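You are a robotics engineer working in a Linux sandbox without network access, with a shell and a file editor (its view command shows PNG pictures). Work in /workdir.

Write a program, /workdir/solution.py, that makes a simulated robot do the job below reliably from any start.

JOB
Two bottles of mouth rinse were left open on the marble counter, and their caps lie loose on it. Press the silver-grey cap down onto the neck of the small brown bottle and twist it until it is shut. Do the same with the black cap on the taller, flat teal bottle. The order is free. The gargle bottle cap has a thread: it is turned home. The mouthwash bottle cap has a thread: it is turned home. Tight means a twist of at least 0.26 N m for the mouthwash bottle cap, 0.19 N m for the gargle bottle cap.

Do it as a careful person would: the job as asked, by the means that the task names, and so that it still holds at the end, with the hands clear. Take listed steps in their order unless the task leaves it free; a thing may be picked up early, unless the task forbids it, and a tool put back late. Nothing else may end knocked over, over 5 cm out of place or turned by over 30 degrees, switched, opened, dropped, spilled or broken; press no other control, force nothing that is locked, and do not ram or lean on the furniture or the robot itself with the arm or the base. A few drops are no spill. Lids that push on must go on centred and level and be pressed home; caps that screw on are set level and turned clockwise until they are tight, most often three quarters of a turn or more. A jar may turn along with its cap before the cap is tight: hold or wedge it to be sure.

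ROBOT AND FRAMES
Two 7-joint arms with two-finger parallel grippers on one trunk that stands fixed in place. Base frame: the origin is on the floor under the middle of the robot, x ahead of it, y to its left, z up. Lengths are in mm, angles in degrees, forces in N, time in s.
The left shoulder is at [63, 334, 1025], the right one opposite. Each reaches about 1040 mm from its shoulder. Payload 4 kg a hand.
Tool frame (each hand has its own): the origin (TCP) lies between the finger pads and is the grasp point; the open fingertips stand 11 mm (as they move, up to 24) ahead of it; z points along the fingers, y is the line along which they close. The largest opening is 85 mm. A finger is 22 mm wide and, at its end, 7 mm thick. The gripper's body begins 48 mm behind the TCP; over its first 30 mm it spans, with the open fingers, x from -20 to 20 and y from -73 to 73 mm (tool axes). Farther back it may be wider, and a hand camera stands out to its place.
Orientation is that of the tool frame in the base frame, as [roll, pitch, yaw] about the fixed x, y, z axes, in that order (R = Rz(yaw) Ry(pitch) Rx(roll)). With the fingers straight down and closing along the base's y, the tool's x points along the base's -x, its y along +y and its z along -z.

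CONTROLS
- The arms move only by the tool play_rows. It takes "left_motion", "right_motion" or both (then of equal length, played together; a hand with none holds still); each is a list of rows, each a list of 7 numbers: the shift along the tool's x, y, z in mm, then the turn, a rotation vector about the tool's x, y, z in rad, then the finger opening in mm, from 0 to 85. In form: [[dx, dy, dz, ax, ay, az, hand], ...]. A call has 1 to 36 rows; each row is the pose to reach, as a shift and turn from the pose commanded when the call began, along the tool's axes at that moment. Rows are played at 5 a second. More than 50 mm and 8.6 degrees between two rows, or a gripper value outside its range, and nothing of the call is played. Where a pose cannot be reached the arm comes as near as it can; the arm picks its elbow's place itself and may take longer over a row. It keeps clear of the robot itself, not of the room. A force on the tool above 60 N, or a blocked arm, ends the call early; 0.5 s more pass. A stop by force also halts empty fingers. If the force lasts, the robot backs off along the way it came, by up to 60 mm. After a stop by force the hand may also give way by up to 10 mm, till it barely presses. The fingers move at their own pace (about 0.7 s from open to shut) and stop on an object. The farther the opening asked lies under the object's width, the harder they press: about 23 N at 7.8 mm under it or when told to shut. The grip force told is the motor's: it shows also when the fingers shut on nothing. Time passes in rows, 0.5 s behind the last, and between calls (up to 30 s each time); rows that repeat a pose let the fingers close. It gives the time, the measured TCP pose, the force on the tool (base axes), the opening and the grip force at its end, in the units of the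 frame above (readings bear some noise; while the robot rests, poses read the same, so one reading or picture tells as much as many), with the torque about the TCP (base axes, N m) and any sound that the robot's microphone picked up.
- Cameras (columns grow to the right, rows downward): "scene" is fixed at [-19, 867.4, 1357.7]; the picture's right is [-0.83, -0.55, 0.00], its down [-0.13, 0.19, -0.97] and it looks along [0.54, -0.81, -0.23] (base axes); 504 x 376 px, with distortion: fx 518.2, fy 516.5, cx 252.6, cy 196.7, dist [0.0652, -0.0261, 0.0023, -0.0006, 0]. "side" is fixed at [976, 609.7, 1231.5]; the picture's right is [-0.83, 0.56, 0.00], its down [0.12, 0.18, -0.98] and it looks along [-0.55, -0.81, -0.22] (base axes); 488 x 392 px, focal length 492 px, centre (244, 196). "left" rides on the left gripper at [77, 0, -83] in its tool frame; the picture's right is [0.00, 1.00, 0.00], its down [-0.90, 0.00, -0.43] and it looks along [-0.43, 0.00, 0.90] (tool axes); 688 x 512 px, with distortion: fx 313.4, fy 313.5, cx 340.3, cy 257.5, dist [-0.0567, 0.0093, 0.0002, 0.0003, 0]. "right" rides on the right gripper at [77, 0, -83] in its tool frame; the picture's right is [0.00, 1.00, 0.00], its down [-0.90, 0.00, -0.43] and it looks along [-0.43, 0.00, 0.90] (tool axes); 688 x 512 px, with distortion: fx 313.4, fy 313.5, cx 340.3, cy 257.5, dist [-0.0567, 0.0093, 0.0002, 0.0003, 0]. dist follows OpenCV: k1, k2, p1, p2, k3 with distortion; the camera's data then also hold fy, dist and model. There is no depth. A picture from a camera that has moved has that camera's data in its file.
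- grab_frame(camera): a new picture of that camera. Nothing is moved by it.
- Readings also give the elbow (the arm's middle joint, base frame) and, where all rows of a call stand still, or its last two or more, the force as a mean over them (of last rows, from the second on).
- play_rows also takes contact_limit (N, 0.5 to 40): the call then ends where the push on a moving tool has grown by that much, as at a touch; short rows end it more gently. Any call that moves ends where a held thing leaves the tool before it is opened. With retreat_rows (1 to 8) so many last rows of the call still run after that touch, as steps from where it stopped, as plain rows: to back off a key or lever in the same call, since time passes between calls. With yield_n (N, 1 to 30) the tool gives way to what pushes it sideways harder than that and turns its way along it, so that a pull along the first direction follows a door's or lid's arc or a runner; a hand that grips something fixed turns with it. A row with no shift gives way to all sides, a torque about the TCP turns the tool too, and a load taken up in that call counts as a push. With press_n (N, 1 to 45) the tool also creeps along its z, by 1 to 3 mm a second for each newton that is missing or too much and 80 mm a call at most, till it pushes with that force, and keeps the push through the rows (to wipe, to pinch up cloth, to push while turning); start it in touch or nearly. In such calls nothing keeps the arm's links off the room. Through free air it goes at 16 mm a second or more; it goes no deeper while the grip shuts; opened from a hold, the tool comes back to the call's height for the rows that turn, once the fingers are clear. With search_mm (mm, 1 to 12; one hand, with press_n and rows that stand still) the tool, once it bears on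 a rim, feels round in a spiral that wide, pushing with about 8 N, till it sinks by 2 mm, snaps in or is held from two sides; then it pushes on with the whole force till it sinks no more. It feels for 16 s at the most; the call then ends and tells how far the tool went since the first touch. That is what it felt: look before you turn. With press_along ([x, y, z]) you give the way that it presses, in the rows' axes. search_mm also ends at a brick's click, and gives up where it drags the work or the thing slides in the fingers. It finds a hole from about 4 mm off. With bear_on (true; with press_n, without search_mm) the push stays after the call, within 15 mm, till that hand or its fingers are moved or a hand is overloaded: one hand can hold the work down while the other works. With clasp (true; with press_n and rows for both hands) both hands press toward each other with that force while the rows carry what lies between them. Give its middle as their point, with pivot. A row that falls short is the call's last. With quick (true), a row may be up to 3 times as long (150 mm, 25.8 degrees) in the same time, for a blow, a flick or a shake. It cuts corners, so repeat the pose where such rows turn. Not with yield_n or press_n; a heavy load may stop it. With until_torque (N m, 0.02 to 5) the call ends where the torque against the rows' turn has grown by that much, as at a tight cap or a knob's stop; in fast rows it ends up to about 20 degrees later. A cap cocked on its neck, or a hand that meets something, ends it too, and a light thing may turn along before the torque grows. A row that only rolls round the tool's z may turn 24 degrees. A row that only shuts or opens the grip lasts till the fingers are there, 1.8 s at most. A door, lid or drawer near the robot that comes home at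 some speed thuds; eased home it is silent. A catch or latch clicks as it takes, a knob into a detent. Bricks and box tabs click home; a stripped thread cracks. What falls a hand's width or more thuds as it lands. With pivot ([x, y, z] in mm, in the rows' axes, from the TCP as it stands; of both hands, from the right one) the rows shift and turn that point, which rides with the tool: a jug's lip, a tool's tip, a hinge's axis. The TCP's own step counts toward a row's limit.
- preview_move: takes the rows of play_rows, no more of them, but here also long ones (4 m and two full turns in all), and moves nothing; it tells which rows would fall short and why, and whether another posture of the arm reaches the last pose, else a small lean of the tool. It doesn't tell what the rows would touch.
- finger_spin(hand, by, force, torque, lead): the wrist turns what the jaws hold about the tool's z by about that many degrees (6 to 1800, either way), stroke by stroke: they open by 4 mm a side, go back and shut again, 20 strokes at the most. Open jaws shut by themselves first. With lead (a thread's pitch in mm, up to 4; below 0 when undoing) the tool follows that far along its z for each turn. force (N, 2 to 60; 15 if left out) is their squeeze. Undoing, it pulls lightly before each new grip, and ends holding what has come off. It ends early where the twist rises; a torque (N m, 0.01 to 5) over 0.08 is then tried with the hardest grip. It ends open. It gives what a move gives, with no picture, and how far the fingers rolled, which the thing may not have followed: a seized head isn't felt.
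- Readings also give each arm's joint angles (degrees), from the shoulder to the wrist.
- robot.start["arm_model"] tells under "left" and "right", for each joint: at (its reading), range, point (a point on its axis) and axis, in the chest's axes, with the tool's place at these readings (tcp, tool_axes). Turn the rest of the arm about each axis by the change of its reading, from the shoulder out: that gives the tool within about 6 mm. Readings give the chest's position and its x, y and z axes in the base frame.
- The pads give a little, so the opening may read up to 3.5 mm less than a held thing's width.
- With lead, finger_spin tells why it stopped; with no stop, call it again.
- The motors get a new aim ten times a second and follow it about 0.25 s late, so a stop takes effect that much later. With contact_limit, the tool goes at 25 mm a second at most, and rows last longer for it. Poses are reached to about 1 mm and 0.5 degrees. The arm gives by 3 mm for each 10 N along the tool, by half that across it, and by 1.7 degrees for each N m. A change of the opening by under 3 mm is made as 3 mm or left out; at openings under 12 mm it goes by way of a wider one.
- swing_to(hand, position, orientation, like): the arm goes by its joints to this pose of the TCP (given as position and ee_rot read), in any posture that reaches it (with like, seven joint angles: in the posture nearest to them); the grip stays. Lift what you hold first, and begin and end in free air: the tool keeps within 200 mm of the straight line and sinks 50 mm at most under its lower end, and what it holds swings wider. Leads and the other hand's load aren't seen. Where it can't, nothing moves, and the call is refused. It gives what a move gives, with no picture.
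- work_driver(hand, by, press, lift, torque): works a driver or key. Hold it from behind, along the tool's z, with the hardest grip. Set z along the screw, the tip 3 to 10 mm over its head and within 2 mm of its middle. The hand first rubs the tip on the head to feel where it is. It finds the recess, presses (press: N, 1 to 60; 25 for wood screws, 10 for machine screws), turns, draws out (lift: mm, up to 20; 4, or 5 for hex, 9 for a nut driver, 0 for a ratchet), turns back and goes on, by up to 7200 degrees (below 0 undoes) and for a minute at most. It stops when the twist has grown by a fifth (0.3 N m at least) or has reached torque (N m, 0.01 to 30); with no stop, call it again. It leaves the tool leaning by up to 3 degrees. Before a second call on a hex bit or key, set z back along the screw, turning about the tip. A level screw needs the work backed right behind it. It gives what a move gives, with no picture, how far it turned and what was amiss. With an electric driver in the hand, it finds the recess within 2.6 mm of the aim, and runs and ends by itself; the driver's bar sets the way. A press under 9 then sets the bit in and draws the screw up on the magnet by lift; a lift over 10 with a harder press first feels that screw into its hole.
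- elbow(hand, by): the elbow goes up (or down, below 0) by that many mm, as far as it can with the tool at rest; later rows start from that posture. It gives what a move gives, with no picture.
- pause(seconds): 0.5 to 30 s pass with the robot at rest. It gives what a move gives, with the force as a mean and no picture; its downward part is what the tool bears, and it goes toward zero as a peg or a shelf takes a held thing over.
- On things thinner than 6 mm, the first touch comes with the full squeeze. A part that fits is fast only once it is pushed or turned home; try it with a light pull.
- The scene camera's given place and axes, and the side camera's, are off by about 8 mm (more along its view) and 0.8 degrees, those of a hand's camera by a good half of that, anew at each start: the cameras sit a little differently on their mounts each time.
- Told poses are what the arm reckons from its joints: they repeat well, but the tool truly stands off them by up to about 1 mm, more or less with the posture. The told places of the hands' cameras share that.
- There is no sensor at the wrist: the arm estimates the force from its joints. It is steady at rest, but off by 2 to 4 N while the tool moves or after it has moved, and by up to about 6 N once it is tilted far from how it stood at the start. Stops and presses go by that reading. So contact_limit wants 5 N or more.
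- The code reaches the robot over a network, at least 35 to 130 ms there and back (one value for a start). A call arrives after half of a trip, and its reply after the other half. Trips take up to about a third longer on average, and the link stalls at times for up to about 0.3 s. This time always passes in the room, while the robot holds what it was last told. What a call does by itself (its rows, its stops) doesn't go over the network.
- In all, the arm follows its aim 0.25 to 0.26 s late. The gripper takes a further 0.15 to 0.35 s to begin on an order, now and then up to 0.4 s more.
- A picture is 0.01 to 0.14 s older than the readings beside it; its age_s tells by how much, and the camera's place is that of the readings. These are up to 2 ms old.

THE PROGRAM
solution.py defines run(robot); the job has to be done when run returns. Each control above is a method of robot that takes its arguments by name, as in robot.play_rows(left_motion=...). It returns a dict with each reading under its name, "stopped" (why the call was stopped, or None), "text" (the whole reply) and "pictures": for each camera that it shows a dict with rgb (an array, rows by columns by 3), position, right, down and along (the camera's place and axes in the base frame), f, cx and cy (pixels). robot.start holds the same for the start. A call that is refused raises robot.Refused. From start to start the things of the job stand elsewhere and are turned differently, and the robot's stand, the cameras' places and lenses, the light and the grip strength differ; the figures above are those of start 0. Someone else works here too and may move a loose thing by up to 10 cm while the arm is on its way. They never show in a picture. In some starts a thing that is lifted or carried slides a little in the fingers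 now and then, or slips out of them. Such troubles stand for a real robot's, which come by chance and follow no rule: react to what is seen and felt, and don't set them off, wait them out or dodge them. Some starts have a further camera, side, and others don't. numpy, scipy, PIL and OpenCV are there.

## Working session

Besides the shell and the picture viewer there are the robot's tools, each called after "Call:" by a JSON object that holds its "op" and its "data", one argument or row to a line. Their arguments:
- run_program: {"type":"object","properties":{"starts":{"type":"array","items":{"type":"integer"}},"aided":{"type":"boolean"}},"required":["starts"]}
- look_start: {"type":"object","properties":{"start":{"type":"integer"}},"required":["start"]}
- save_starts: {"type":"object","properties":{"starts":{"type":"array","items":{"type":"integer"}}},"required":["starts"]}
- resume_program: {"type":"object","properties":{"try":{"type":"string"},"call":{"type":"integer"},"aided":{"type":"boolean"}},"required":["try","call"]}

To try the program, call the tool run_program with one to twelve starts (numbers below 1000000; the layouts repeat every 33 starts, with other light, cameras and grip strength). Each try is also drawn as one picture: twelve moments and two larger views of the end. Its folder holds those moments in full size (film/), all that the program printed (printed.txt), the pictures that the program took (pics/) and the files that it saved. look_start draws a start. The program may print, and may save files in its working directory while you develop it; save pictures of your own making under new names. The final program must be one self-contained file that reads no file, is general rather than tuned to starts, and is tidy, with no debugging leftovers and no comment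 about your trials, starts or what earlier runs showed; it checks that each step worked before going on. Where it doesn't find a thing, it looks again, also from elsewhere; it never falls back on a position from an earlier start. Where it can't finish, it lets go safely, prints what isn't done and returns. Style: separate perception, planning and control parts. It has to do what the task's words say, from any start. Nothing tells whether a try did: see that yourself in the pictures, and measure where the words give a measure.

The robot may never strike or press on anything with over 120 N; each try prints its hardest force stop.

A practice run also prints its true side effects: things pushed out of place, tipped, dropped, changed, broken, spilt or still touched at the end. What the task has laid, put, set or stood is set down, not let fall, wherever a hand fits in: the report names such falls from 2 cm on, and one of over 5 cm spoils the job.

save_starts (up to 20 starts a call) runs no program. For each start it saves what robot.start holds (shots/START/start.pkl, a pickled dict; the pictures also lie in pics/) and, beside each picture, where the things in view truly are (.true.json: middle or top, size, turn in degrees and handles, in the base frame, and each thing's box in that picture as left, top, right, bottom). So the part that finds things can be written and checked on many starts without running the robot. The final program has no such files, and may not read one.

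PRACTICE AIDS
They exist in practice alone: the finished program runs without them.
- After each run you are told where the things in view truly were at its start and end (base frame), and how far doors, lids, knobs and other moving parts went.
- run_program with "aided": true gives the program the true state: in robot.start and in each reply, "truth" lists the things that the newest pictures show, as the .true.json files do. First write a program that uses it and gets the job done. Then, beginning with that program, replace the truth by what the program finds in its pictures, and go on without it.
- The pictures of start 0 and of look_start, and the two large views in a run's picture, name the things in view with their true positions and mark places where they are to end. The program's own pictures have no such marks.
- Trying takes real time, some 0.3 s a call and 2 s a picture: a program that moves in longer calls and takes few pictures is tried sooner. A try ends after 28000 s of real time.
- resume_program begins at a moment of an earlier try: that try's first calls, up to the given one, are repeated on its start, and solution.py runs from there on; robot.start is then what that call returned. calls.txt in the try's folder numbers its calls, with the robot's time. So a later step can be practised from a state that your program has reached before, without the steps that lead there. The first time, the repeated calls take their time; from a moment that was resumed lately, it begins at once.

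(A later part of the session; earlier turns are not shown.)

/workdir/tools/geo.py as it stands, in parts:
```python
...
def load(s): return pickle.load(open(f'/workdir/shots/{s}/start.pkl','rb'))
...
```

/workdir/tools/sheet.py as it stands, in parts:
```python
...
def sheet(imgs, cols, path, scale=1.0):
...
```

Call:
{"op": "run_program", "data": {
  "starts": [2,5,16,18],
  "aided": true
}}

```text
start 2: the program ran to its end; ended at 36 s after 22 calls; force stops 0; side effects: none; picture: runs/010_start2/film.png
truly, at the start (base frame, mm): gargle bottle middle [722.0, 122.0, 904.0], turned -131.0 degrees; mouthwash bottle middle [679.0, -38.0, 945.0], turned -47.0 degrees; mouthwash bottle cap middle [600.0, -170.0, 860.0], turned 180.0 degrees; gargle bottle cap middle [610.0, 170.0, 860.0], turned 180.0 degrees; developer bottle pump middle [645.0, -415.0, 1044.0], slid to -0.0 (shut 0.0, open 12.0)
truly, at the end (base frame, mm): gargle bottle middle [722.0, 122.0, 904.0], turned -131.0 degrees; mouthwash bottle middle [679.0, -38.0, 945.0], turned -47.0 degrees; developer bottle pump middle [645.0, -415.0, 1044.0], slid to -0.0 (shut 0.0, open 12.0); developer bottle middle [650.0, -415.0, 934.0], turned -90.0 degrees; mouthwash bottle cap middle [600.0, -170.0, 860.0], turned 180.0 degrees; gargle bottle cap middle [610.0, 170.0, 860.0], turned 180.0 degrees; heated roller middle [700.0, 225.0, 881.0], turned -180.0 degrees; face towel middle [662.0, 403.0, 853.0], its own corners [[563.0, 507.0, 853.0], [557.0, 309.0, 853.0], [756.0, 303.0, 853.0], [762.0, 500.0, 853.0]], 100% lying open; straightener arm middle [766.0, -265.0, 897.0], turned to 9.0 degrees (shut 0.0, open 9.0); hair straightener middle [773.0, -265.0, 861.0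], turned -90.0 degrees; gargling cup middle [640.0, -575.0, 895.0], turned -180.0 degrees; straightener heat switch middle [809.0, -284.0, 859.0], slid to 0.0 (shut 0.0, open 20.0)
truly, parts that move: developer bottle pump slides from 0 (shut) to 12 (open) mm: -0 at the start, -0 to -0 on the way, -0 at the end; straightener arm turns from 0 (shut) to 9 (open) degrees: 9 at the start, 9 to 9 on the way, 9 at the end; roller case button slides from 0 (shut) to 2 (open) mm: -0 at the start, -0 to -0 on the way, -0 at the end; roller case lid turns from 0 (shut) to 100 (open) degrees: -0 at the start, -0 to -0 on the way, -0 at the end; facial steamer switch turns from -7 (shut) to 7 (open) degrees: -7 at the start, -7 to -7 on the way, -7 at the end; wax warmer dial turns from 0 (shut) to 180 (open) degrees: 0 at the start, 0 to 0 on the way, 0 at the end; kettle lid turns from 0 (shut) to 82 (open) degrees: -0 at the start, -0 to -0 on the way, -0 at the end; face wash tube lid turns from 0 (shut) to 150 (open) degrees: -0 at the start, -0 to -0 on the way, -0 at the end
swing left [9.6, -12.6, 10.6, 118.6, -23.7, 33.2, 36.8] None []
swing right [9.2, -12.6, 10.4, 118.6, -24.0, 33.3, 37.1] None []
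move left [-5.5, -0.4, -33.9, 111.9, 35.3, 24.2, -45.5] None []
move left [14.8, 27.9, -21.6, 58.0, 24.0, 74.6, -34.2] None []
move left [-43.5, 42.7, -68.9, 60.7, 9.8, 71.9, 50.7] None []
move left [-123.3, 17.5, -132.1, 117.2, 4.7, 30.4, 12.1] None []
move right [-5.5, -0.3, -34.0, 111.9, 35.5, 24.2, -45.2] None []
move right [14.7, 28.0, -21.5, 57.7, 23.4, 74.9, -34.1] None []
move right [-43.6, 42.1, -67.7, 61.1, 8.0, 71.2, 51.9] None []
move right [-125.4, 16.8, -133.5, 116.9, 2.7, 30.9, 13.7] None []

start 5: the program ran to its end; ended at 37 s after 22 calls; force stops 0; side effects: none; picture: runs/010_start5/film.png
truly, at the start (base frame, mm): gargle bottle middle [766.0, 103.0, 904.0], turned 7.0 degrees; mouthwash bottle middle [816.0, -85.0, 945.0], turned 151.0 degrees
truly, at the end (base frame, mm): gargle bottle middle [766.0, 103.0, 904.0], turned 7.0 degrees; mouthwash bottle middle [816.0, -85.0, 945.0], turned 151.0 degrees; developer bottle pump middle [745.0, -415.0, 1044.0], slid to -0.0 (shut 0.0, open 12.0); mouthwash bottle cap middle [700.0, -170.0, 860.0], turned 180.0 degrees; gargle bottle cap middle [710.0, 170.0, 860.0], turned 180.0 degrees; developer bottle middle [750.0, -415.0, 934.0], turned -90.0 degrees; heated roller middle [800.0, 225.0, 881.0], turned 180.0 degrees; face towel middle [762.0, 403.0, 853.0], its own corners [[663.0, 506.0, 853.0], [657.0, 309.0, 853.0], [856.0, 302.0, 853.0], [862.0, 500.0, 853.0]], 100% lying open; straightener arm middle [866.0, -265.0, 897.0], turned to 9.0 degrees (shut 0.0, open 9.0)
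truly, parts that move: developer bottle pump slides from 0 (shut) to 12 (open) mm: -0 at the start, -0 to -0 on the way, -0 at the end; roller case button slides from 0 (shut) to 2 (open) mm: -0 at the start, -0 to -0 on the way, -0 at the end; roller case lid turns from 0 (shut) to 100 (open) degrees: -0 at the start, -0 to -0 on the way, -0 at the end; wax warmer dial turns from 0 (shut) to 180 (open) degrees: 0 at the start, 0 to 0 on the way, 0 at the end; straightener arm turns from 0 (shut) to 9 (open) degrees: 9 at the start, 9 to 9 on the way, 9 at the end; facial steamer switch turns from -7 (shut) to 7 (open) degrees: -7 at the start, -7 to -7 on the way, -7 at the end; straightener heat switch slides from 0 (shut) to 20 (open) mm: 0 at the start, 0 to 0 on the way, 0 at the end
swing left [9.7, -12.5, 10.6, 118.6, -23.5, 33.2, 36.5] None []
swing right [8.2, -12.4, 9.9, 118.3, -25.0, 34.0, 38.0] None []
move left [-5.2, -0.4, -33.5, 112.0, 35.5, 23.7, -45.3] None []
move left [15.2, 28.1, -21.0, 57.5, 23.5, 75.2, -34.0] None []
move left [-43.3, 43.5, -69.8, 60.0, 10.7, 72.5, 50.2] None []
move left [-124.5, 17.3, -132.5, 117.6, 3.0, 29.9, 14.1] None []
move right [-7.6, -0.2, -36.2, 111.9, 36.1, 24.3, -45.8] None []
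move right [14.1, 27.8, -22.9, 58.3, 24.9, 74.6, -34.9] None []
move right [-43.9, 43.3, -70.5, 61.1, 11.1, 71.4, 49.7] None []
move right [-119.5, 18.5, -129.6, 117.2, 7.8, 30.5, 9.1] None []

start 16: the program ran to its end; ended at 37 s after 22 calls; force stops 0; side effects: none; picture: runs/010_start16/film.png
truly, at the start (base frame, mm): gargle bottle middle [749.0, 12.0, 904.0], turned -79.0 degrees; mouthwash bottle middle [760.0, -146.0, 945.0], turned -86.0 degrees; gargle bottle cap middle [660.0, 120.0, 860.0], turned 180.0 degrees
truly, at the end (base frame, mm): gargle bottle middle [749.0, 12.0, 904.0], turned -79.0 degrees; mouthwash bottle middle [760.0, -146.0, 945.0], turned -86.0 degrees; developer bottle pump middle [694.0, -465.0, 1044.0], slid to -0.0 (shut 0.0, open 12.0); mouthwash bottle cap middle [650.0, -220.0, 860.0], turned 180.0 degrees; gargle bottle cap middle [660.0, 120.0, 860.0], turned 180.0 degrees; developer bottle middle [700.0, -465.0, 934.0], turned -90.0 degrees; face towel middle [712.0, 353.0, 853.0], its own corners [[613.0, 456.0, 853.0], [607.0, 259.0, 853.0], [806.0, 252.0, 853.0], [812.0, 450.0, 853.0]], 100% lying open; heated roller middle [750.0, 175.0, 881.0], turned 180.0 degrees; straightener arm middle [816.0, -315.0, 897.0], turned to 9.0 degrees (shut 0.0, open 9.0); hair straightener middle [823.0, -315.0, 861.0], turned -90.0 degrees
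truly, parts that move: developer bottle pump slides from 0 (shut) to 12 (open) mm: -0 at the start, -0 to -0 on the way, -0 at the end; straightener arm turns from 0 (shut) to 9 (open) degrees: 9 at the start, 9 to 9 on the way, 9 at the end; roller case button slides from 0 (shut) to 2 (open) mm: -0 at the start, -0 to -0 on the way, -0 at the end; roller case lid turns from 0 (shut) to 100 (open) degrees: -0 at the start, -0 to -0 on the way, -0 at the end; wax warmer dial turns from 0 (shut) to 180 (open) degrees: 0 at the start, 0 to 0 on the way, 0 at the end; towel warmer button slides from 0 (shut) to 2 (open) mm: -0 at the start, -0 to -0 on the way, -0 at the end; facial steamer switch turns from -7 (shut) to 7 (open) degrees: -7 at the start, -7 to -7 on the way, -7 at the end; kettle lid turns from 0 (shut) to 82 (open) degrees: -0 at the start, -0 to -0 on the way, -0 at the end
swing left [7.8, -12.4, 9.1, 118.4, -24.3, 33.7, 37.5] None []
swing right [10.1, -12.5, 11.4, 118.4, -23.9, 33.6, 37.2] None []
move left [-7.7, -0.4, -36.1, 112.0, 36.1, 23.9, -46.4] None []
move left [14.5, 27.9, -22.0, 58.1, 23.8, 74.5, -34.0] None []
move left [-43.1, 42.5, -68.2, 60.2, 9.2, 72.4, 50.9] None []
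move left [-123.6, 17.4, -132.1, 117.6, 4.1, 29.8, 12.7] None []
move right [-5.5, -0.2, -34.2, 112.1, 37.4, 24.1, -47.2] None []
move right [14.4, 28.4, -22.6, 57.2, 24.2, 75.5, -34.3] None []
move right [-43.7, 42.8, -69.1, 61.1, 9.5, 71.3, 50.9] None []
move right [-120.4, 18.3, -130.4, 116.7, 7.2, 31.3, 9.5] None []

start 18: the program ran to its end; ended at 39 s after 22 calls; force stops 0; side effects: none; picture: runs/010_start18/film.png
truly, at the start (base frame, mm): gargle bottle middle [766.0, 66.0, 904.0], turned -73.0 degrees; mouthwash bottle middle [762.0, -38.0, 945.0], turned 120.0 degrees; mouthwash bottle cap middle [650.0, -170.0, 860.0], turned 180.0 degrees; gargle bottle cap middle [660.0, 170.0, 860.0], turned 180.0 degrees
truly, at the end (base frame, mm): gargle bottle middle [766.0, 66.0, 904.0], turned -73.0 degrees; mouthwash bottle middle [762.0, -38.0, 945.0], turned 120.0 degrees; developer bottle pump middle [695.0, -415.0, 1044.0], slid to -0.0 (shut 0.0, open 12.0); developer bottle middle [700.0, -415.0, 934.0], turned -90.0 degrees; mouthwash bottle cap middle [650.0, -170.0, 860.0], turned 180.0 degrees; gargle bottle cap middle [660.0, 170.0, 860.0], turned 180.0 degrees; heated roller middle [750.0, 225.0, 881.0], turned -180.0 degrees; face towel middle [712.0, 403.0, 853.0], its own corners [[613.0, 507.0, 853.0], [607.0, 309.0, 853.0], [806.0, 303.0, 853.0], [812.0, 500.0, 853.0]], 100% lying open; straightener arm middle [816.0, -265.0, 897.0], turned to 9.0 degrees (shut 0.0, open 9.0); hair straightener middle [823.0, -265.0, 861.0], turned -90.0 degrees; gargling cup middle [690.0, -575.0, 895.0], turned -180.0 degrees
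truly, parts that move: developer bottle pump slides from 0 (shut) to 12 (open) mm: -0 at the start, -0 to -0 on the way, -0 at the end; straightener arm turns from 0 (shut) to 9 (open) degrees: 9 at the start, 9 to 9 on the way, 9 at the end; roller case button slides from 0 (shut) to 2 (open) mm: -0 at the start, -0 to -0 on the way, -0 at the end; roller case lid turns from 0 (shut) to 100 (open) degrees: -0 at the start, -0 to -0 on the way, -0 at the end; facial steamer switch turns from -7 (shut) to 7 (open) degrees: -7 at the start, -7 to -7 on the way, -7 at the end; wax warmer dial turns from 0 (shut) to 180 (open) degrees: 0 at the start, 0 to 0 on the way, 0 at the end; straightener heat switch slides from 0 (shut) to 20 (open) mm: 0 at the start, 0 to 0 on the way, 0 at the end; kettle lid turns from 0 (shut) to 82 (open) degrees: -0 at the start, -0 to -0 on the way, -0 at the end
swing left [7.8, -12.4, 9.4, 118.4, -24.8, 33.7, 37.7] None []
swing right [9.3, -12.6, 10.5, 118.6, -24.0, 33.3, 37.1] None []
move left [-7.8, -0.4, -36.1, 111.9, 35.2, 24.1, -44.8] None []
move left [14.8, 28.0, -21.9, 57.8, 24.2, 74.9, -34.3] None []
move left [-43.5, 43.1, -69.3, 60.7, 10.0, 71.8, 50.2] None []
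move left [-121.3, 18.2, -131.0, 117.3, 7.0, 30.5, 10.0] None []
move right [-5.1, -0.3, -33.8, 111.9, 36.2, 24.3, -46.0] None []
move right [14.9, 28.1, -21.3, 57.5, 23.4, 75.1, -33.7] None []
move right [-43.4, 42.1, -67.3, 61.0, 8.0, 71.5, 51.8] None []
move right [-124.2, 17.1, -132.4, 117.4, 3.2, 30.0, 13.7] None []
```

```bash
cd /workdir && ls . tools runs && cat tools/geo.py tools/sheet.py tools/lib.py tools/e5.py
```

```text
.:
pics
runs
shots
solution.py
start0
tools
view

runs:
002_start0
003_start0
004_start1
005_start1
006_start1
007_start1
008_start1
009_start1
010_start16
010_start18
010_start2
010_start5

tools:
ba.py
ba2.py
e2.py
e3.py
e4.py
e5.py
f1.py
geo.py
lib.py
sheet.py
import numpy as np, cv2, pickle
from scipy.spatial.transform import Rotation as Rot
def rpy(v): return Rot.from_euler('xyz',v,degrees=True).as_matrix()
def load(s): return pickle.load(open(f'/workdir/shots/{s}/start.pkl','rb'))
class Cam:
    def __init__(s,p):
        s.rgb=p.get('rgb'); s.p=np.array(p['position'],float); s.R=np.array([p['right'],p['down'],p['along']],float).T
        u,_,vt=np.linalg.svd(s.R); s.R=u@vt
        s.K=np.array([[p['f'],0,p['cx']],[0,p.get('fy',p['f']),p['cy']],[0,0,1.]]); s.d=np.array(p.get('dist',[0]*5),float)
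    def ray(s,uv):
        n=cv2.undistortPoints(np.array(uv,float).reshape(-1,1,2),s.K,s.d).reshape(-1,2)
        r=np.c_[n,np.ones(len(n))]@s.R.T
        return r/np.linalg.norm(r,axis=1,keepdims=True)
    def onz(s,uv,z):
        r=s.ray(uv); return s.p+r*((z-s.p[2])/r[:,2:3])
    def proj(s,P):
        q=(np.array(P,float).reshape(-1,3)-s.p)@s.R
        return cv2.projectPoints(q,np.zeros(3),np.zeros(3),s.K,s.d)[0].reshape(-1,2)
def tri(cams,uvs):
    A=np.zeros((3,3));b=np.zeros(3)
    for c,uv in zip(cams,uvs):
        r=c.ray(uv)[0]; M=np.eye(3)-np.outer(r,r); A+=M;b+=M@c.p
    return np.linalg.solve(A,b)
import json
def loadpic(path):
    p=json.load(open(path.replace('.png','.json'))); p['rgb']=cv2.imread(path)[:,:,::-1].copy(); return Cam(p)
import sys, pickle, numpy as np, cv2, json
def sheet(imgs, cols, path, scale=1.0):
    h=max(i.shape[0] for i in imgs); w=max(i.shape[1] for i in imgs)
    rows=(len(imgs)+cols-1)//cols
    S=np.zeros((rows*h,cols*w,3),np.uint8)
    for k,i in enumerate(imgs):
        r,c=divmod(k,cols); S[r*h:r*h+i.shape[0],c*w:c*w+i.shape[1]]=i
    if scale!=1: S=cv2.resize(S,None,fx=scale,fy=scale,interpolation=cv2.INTER_AREA if scale<1 else cv2.INTER_CUBIC)
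    cv2.imwrite(path,S)
import numpy as np, pickle, cv2
from scipy.spatial.transform import Rotation as Rot
np.set_printoptions(precision=2,suppress=True,linewidth=160)
def rpy(v): return Rot.from_euler('xyz',v,degrees=True).as_matrix()
def aim(heading,pitch):
    h,p=np.radians([heading,pitch])
    z=np.array([np.cos(h)*np.cos(p),np.sin(h)*np.cos(p),-np.sin(p)])
    x=np.array([np.cos(h)*np.sin(p),np.sin(h)*np.sin(p),np.cos(p)])
    return np.c_[x,np.cross(z,x),z]
def eul(R): return Rot.from_matrix(R).as_euler('xyz',degrees=True).tolist()
class Bot:
    def __init__(s,robot):
        s.r=robot; s.st=dict(robot.start); s.w={h:(85 if s.st[h+'_gripper_force']<3 else 0) for h in('left','right')}; s.shots=[]; s.truth={}
        s.up(robot.start)
    def up(s,r):
        s.st.update({k:v for k,v in r.items()})
        for t in r.get('truth') or []: s.truth[t['name']]=t
        return r
    def pose(s,h): return np.array(s.st[h+'_position']),rpy(s.st[h+'_ee_rot'])
    def show(s,tag,h,r=None):
        st=s.st
        print(f"[{st['time']:.1f}] {tag} {h} p={st[h+'_position']} rot={st[h+'_ee_rot']} F={st[h+'_force']} M={st[h+'_moment']} w={st[h+'_gripper_width']} g={st[h+'_gripper_force']} j={st[h+'_joint angles']} stop={st['stopped']}")
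        if r is not None:
            ex=[l for l in r['text'].split('\n') if not l.startswith(('left_','right_','chest','time')) and 'joints allow' not in l]
            if ex: print('     ',ex)
    def swing(s,h,p,R,like=None):
        kw={} if like is None else {'like':list(like)}
        r=s.up(s.r.swing_to(hand=h,position=[float(v) for v in p],orientation=eul(R),**kw)); s.show('swing',h,r); return r
    def rows(s,h,rows,tag='rows',**kw):
        r=s.up(s.r.play_rows(**{h+'_motion':[[float(v) for v in x] for x in rows]},**kw)); s.show(tag,h,r); return r
    def move(s,h,p=None,R=None,step=30,deg=8,tag='move',**kw):
        p0,R0=s.pose(h)
        d=R0.T@((p0 if p is None else np.array(p,float))-p0); a=Rot.from_matrix(R0.T@(R0 if R is None else R)).as_rotvec()
        n=int(min(36,max(1,np.ceil(np.linalg.norm(d)/step),np.ceil(np.degrees(np.linalg.norm(a))/deg))))
        return s.rows(h,[[*(d*k/n),*(a*k/n),s.w[h]] for k in range(1,n+1)],tag,**kw)
    def grip(s,h,w):
        s.w[h]=w; return s.rows(h,[[0,0,0,0,0,0,w]],'grip')
    def pic(s,h,tag=''):
        r=s.r.grab_frame(camera=h); s.up(r); p=r['pictures'][h]
        e=dict(cam=h,tag=tag,pic=p,truth=r.get('truth'),state={k:v for k,v in s.st.items() if k not in('pictures','truth','text')})
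        s.shots.append(e); pickle.dump(s.shots,open('shots.pkl','wb')); return p
def run(robot):
    b=Bot(robot)
    b.show=lambda tag,h,r=None: print(tag,h,b.st[h+'_joint angles'],b.st['stopped'],[l for l in r['text'].split('\n') if not l.startswith(('left','right','chest','time')) or 'reach' in l])
    def pic(h):
        b.up(robot.pause(seconds=0.5)); b.pic(h,'s')
    for h,sg in(('left',1),('right',-1)):
        b.swing(h,[480,sg*270,1130],aim(-sg*20,45),like=[0,10,0,100,0,30,0])
    for h,sg in(('left',1),('right',-1)):
        b.move(h,[540,sg*150,1130],aim(-sg*10,40),step=45); pic(h)
        b.move(h,[640,sg*110,1150],aim(0,65),step=45); pic(h)
        b.move(h,[660,sg*290,1150],aim(-sg*60,50),step=45); pic(h)
        b.move(h,[480,sg*270,1130],aim(-sg*20,45),step=45)
```

```bash
cd /workdir && cat tools/ba.py tools/f1.py; cat tools/e4.py
```

```text
import sys; sys.path.insert(0,'tools')
from geo import *
from scipy.optimize import least_squares
import time, itertools
np.set_printoptions(precision=2,suppress=True,linewidth=160)
S=pickle.load(open(sys.argv[1],'rb'))
idx=[int(a) for a in sys.argv[2].split(',')]
sift=cv2.SIFT_create(2500,contrastThreshold=0.012)
V=[]
for i in idx:
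    e=S[i]; c=Cam(e['pic']); g=cv2.cvtColor(c.rgb,cv2.COLOR_RGB2GRAY)
    g=cv2.createCLAHE(2.0,(4,4)).apply(cv2.GaussianBlur(g,(0,0),0.7))
    m=np.full(g.shape,255,np.uint8); m[295:]=0
    k,d=sift.detectAndCompute(g,m)
    uv=np.array([p.pt for p in k]); n=c.ray(uv)@c.R
    V.append((c,n,d,0 if e['cam']=='left' else 1))
def pose(v,x):
    c,_,_,h=v; q=x[6*h:6*h+6]
    return c.p+c.R@q[:3], c.R@Rot.from_rotvec(np.radians(q[3:])).as_matrix()
def epi(a,b,ia,ib,x):
    pa,Ra=pose(V[a],x); pb,Rb=pose(V[b],x)
    ra=V[a][1][ia]@Ra.T; rb=V[b][1][ib]@Rb.T; t=pb-pa; t/=np.linalg.norm(t)
    return 313*np.einsum('ij,ij->i',np.cross(ra,rb),t[None].repeat(len(ra),0))/np.sqrt(np.sum(np.cross(t,ra)**2,1)+np.sum(np.cross(t,rb)**2,1))
P=[]
for a,b in itertools.combinations(range(len(V)),2):
    m=[x[0] for x in cv2.BFMatcher().knnMatch(V[a][2],V[b][2],2) if x[0].distance<0.8*x[1].distance]
    ia=np.array([x.queryIdx for x in m]);ib=np.array([x.trainIdx for x in m])
    ok=abs(epi(a,b,ia,ib,np.zeros(12)))<12
    P.append((a,b,ia[ok],ib[ok]))
print([(a,b,len(i)) for a,b,i,_ in P])
x=np.zeros(12)
for sc in (4,1,0.4):
    f=lambda x: np.r_[np.concatenate([epi(*p,x) for p in P if len(p[2])]), x/np.array([5,5,5,.5,.5,.5]*2)*0.3]
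    r=least_squares(f,x,loss='cauchy',f_scale=sc); x=r.x
print(x, np.median(abs(r.fun)))
print('sd',np.sqrt(np.diag(np.linalg.inv(r.jac.T@r.jac)))*0.4)
np.save('/tmp/x.npy',x)
import sys; sys.path.insert(0,'tools')
from geo import *; from sheet import sheet
np.set_printoptions(precision=2,suppress=True,linewidth=160)
S=pickle.load(open('runs/003_start0/shots.pkl','rb'))
x=np.load('/tmp/x.npy')
e=S[9]; c=Cam(e['pic']); q=x[:6]
# camera in tool frame
Rc=Rot.from_euler('xyz',[-25.5,0,90],degrees=True).as_matrix()
c.p=np.array([77,0,-83.])+Rc@q[:3]; c.R=Rc@Rot.from_rotvec(np.radians(q[3:])).as_matrix()
def px(u,v): return [u/3+60-1/3,v/3+290-1/3]
for name,(u,v) in dict(side_tip_out=(358,57),side_tip_in=(395,58),side_rear_out=(173,302),side_rear_in=(236,302),R_tip_out=(1240,56),R_tip_in=(1197,56),R_rear_in=(1338,303),R_rear_out=(1398,301)).items():
    r=c.ray(px(u,v))[0]; print(name,'x=11:',c.p+r*(11-c.p[0])/r[0])
for name,(u,v) in dict(L_tipcorner=(428,60),L_tiplow=(454,165),L_low1=(445,205),L_rearlow=(320,470),L_rearup=(250,303),R_tipcorner=(1170,60),R_tiplow=(1149,170),R_low1=(1158,210),R_rearlow=(1264,468)).items():
    r=c.ray(px(u,v))[0]; y=-42.5 if name[0]=='L' else 42.5; print(name,c.p+r*(y-c.p[1])/r[1])
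def run(robot):
    b=Bot(robot)
    L,H='left','right'
    def tr():
        b.pic(H); print('   ',[(b.truth[k]['centre'],b.truth[k]['yaw'],b.truth[k]['tilt']) for k in('gargle bottle cap','gargle bottle')], b.st['right_force'])
    b.show=lambda tag,h,r=None: print(tag,b.st[h+'_position'],b.st[h+'_force'],b.st['stopped'],[l for l in r['text'].split('\n') if not l.startswith(('left','right','chest','time'))]) if tag!='move' else None
    R=aim(130,90)
    for off in ((0,1.5),(0,2.5),(0,3.5),(2.5,0),(3.5,0),(5,0)):
        t=np.array([597.5,41,1004])+R[:,0]*off[0]+R[:,1]*off[1]
        b.move(L,t,R); b.move(L,t,R); print(off); tr()
        b.rows(L,[[0,0,0,0,0,0,0]]*12,'press',press_n=8); tr()
        b.rows(L,[[0,0,-5*k,0,0,0,0] for k in range(1,5)],'up')
```

```bash
cd /workdir && cat > tools/v1.py <<'E'
import sys; sys.path.insert(0,'tools')
from geo import *; from sheet import sheet
for s in (2,5,16,18):
    S=pickle.load(open(f'runs/010_start{s}/shots.pkl','rb'))
    sheet([e['pic']['rgb'][:,:,::-1] for e in S],3,f'view/s{s}.png')
    print(s,[(t['name'],t['centre'],t.get('yaw')) for t in S[1]['truth']])
E
python3 tools/v1.py; cat runs/010_start2/printed.txt | head -30
```

```text
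2 [('gargle bottle', [722.0, 122.0, 904.0], -131.0), ('mouthwash bottle', [679.0, -38.0, 945.0], -47.0), ('developer bottle pump', [645.0, -415.0, 1044.0], None), ('gargle bottle cap', [610.0, 170.0, 860.0], 180.0), ('heated roller', [700.0, 225.0, 881.0], -180.0), ('developer bottle', [650.0, -415.0, 934.0], -90.0), ('mouthwash bottle cap', [600.0, -170.0, 860.0], 180.0), ('roller case button', [842.0, 115.0, 892.0], None), ('roller case lid', [918.0, 185.0, 960.0], None), ('straightener arm', [766.0, -265.0, 897.0], None), ('heated roller case', [905.0, 185.0, 894.0], -90.0), ('hair straightener', [773.0, -265.0, 861.0], -90.0), ('facial steamer', [936.0, -55.0, 965.0], -90.0), ('facial steamer switch', [879.0, -85.0, 875.0], None), ('face towel', [662.0, 403.0, 853.0], None), ('gargling cup', [640.0, -575.0, 895.0], -180.0)]
5 [('gargle bottle', [766.0, 103.0, 904.0], 7.0), ('mouthwash bottle', [816.0, -85.0, 945.0], 151.0), ('gargle bottle cap', [710.0, 170.0, 860.0], 180.0), ('developer bottle pump', [745.0, -415.0, 1044.0], None), ('heated roller', [800.0, 225.0, 881.0], 180.0), ('mouthwash bottle cap', [700.0, -170.0, 860.0], 180.0), ('developer bottle', [750.0, -415.0, 934.0], -90.0), ('roller case button', [942.0, 115.0, 892.0], None), ('roller case lid', [1018.0, 185.0, 960.0], None), ('face towel', [762.0, 403.0, 853.0], None)]
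16 [('gargle bottle', [749.0, 12.0, 904.0], -79.0), ('mouthwash bottle', [760.0, -146.0, 945.0], -86.0), ('gargle bottle cap', [660.0, 120.0, 860.0], 180.0), ('heated roller', [750.0, 175.0, 881.0], 180.0), ('developer bottle pump', [694.0, -465.0, 1044.0], None), ('mouthwash bottle cap', [650.0, -220.0, 860.0], 180.0), ('developer bottle', [700.0, -465.0, 934.0], -90.0), ('roller case button', [892.0, 65.0, 892.0], None), ('roller case lid', [968.0, 135.0, 960.0], None), ('face towel', [712.0, 353.0, 853.0], None), ('straightener arm', [816.0, -315.0, 897.0], None), ('heated roller case', [955.0, 135.0, 894.0], -90.0), ('hair straightener', [823.0, -315.0, 861.0], -90.0), ('wax warmer dial', [876.0, 385.0, 887.0], None)]
18 [('gargle bottle', [766.0, 66.0, 904.0], -73.0), ('mouthwash bottle', [762.0, -38.0, 945.0], 120.0), ('developer bottle pump', [695.0, -415.0, 1044.0], None), ('gargle bottle cap', [660.0, 170.0, 860.0], 180.0), ('heated roller', [750.0, 225.0, 881.0], -180.0), ('developer bottle', [700.0, -415.0, 934.0], -90.0), ('mouthwash bottle cap', [650.0, -170.0, 860.0], 180.0), ('roller case button', [892.0, 115.0, 892.0], None), ('roller case lid', [968.0, 185.0, 960.0], None), ('straightener arm', [816.0, -265.0, 897.0], None), ('face towel', [712.0, 403.0, 853.0], None), ('heated roller case', [955.0, 185.0, 894.0], -90.0), ('hair straightener', [823.0, -265.0, 861.0], -90.0), ('gargling cup', [690.0, -575.0, 895.0], -180.0), ('facial steamer switch', [929.0, -85.0, 875.0], None), ('facial steamer', [986.0, -55.0, 965.0], -90.0)]
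swing left [9.6, -12.6, 10.6, 118.6, -23.7, 33.2, 36.8] None []
swing right [9.2, -12.6, 10.4, 118.6, -24.0, 33.3, 37.1] None []
move left [-5.5, -0.4, -33.9, 111.9, 35.3, 24.2, -45.5] None []
move left [14.8, 27.9, -21.6, 58.0, 24.0, 74.6, -34.2] None []
move left [-43.5, 42.7, -68.9, 60.7, 9.8, 71.9, 50.7] None []
move left [-123.3, 17.5, -132.1, 117.2, 4.7, 30.4, 12.1] None []
move right [-5.5, -0.3, -34.0, 111.9, 35.5, 24.2, -45.2] None []
move right [14.7, 28.0, -21.5, 57.7, 23.4, 74.9, -34.1] None []
move right [-43.6, 42.1, -67.7, 61.1, 8.0, 71.2, 51.9] None []
move right [-125.4, 16.8, -133.5, 116.9, 2.7, 30.9, 13.7] None []
```

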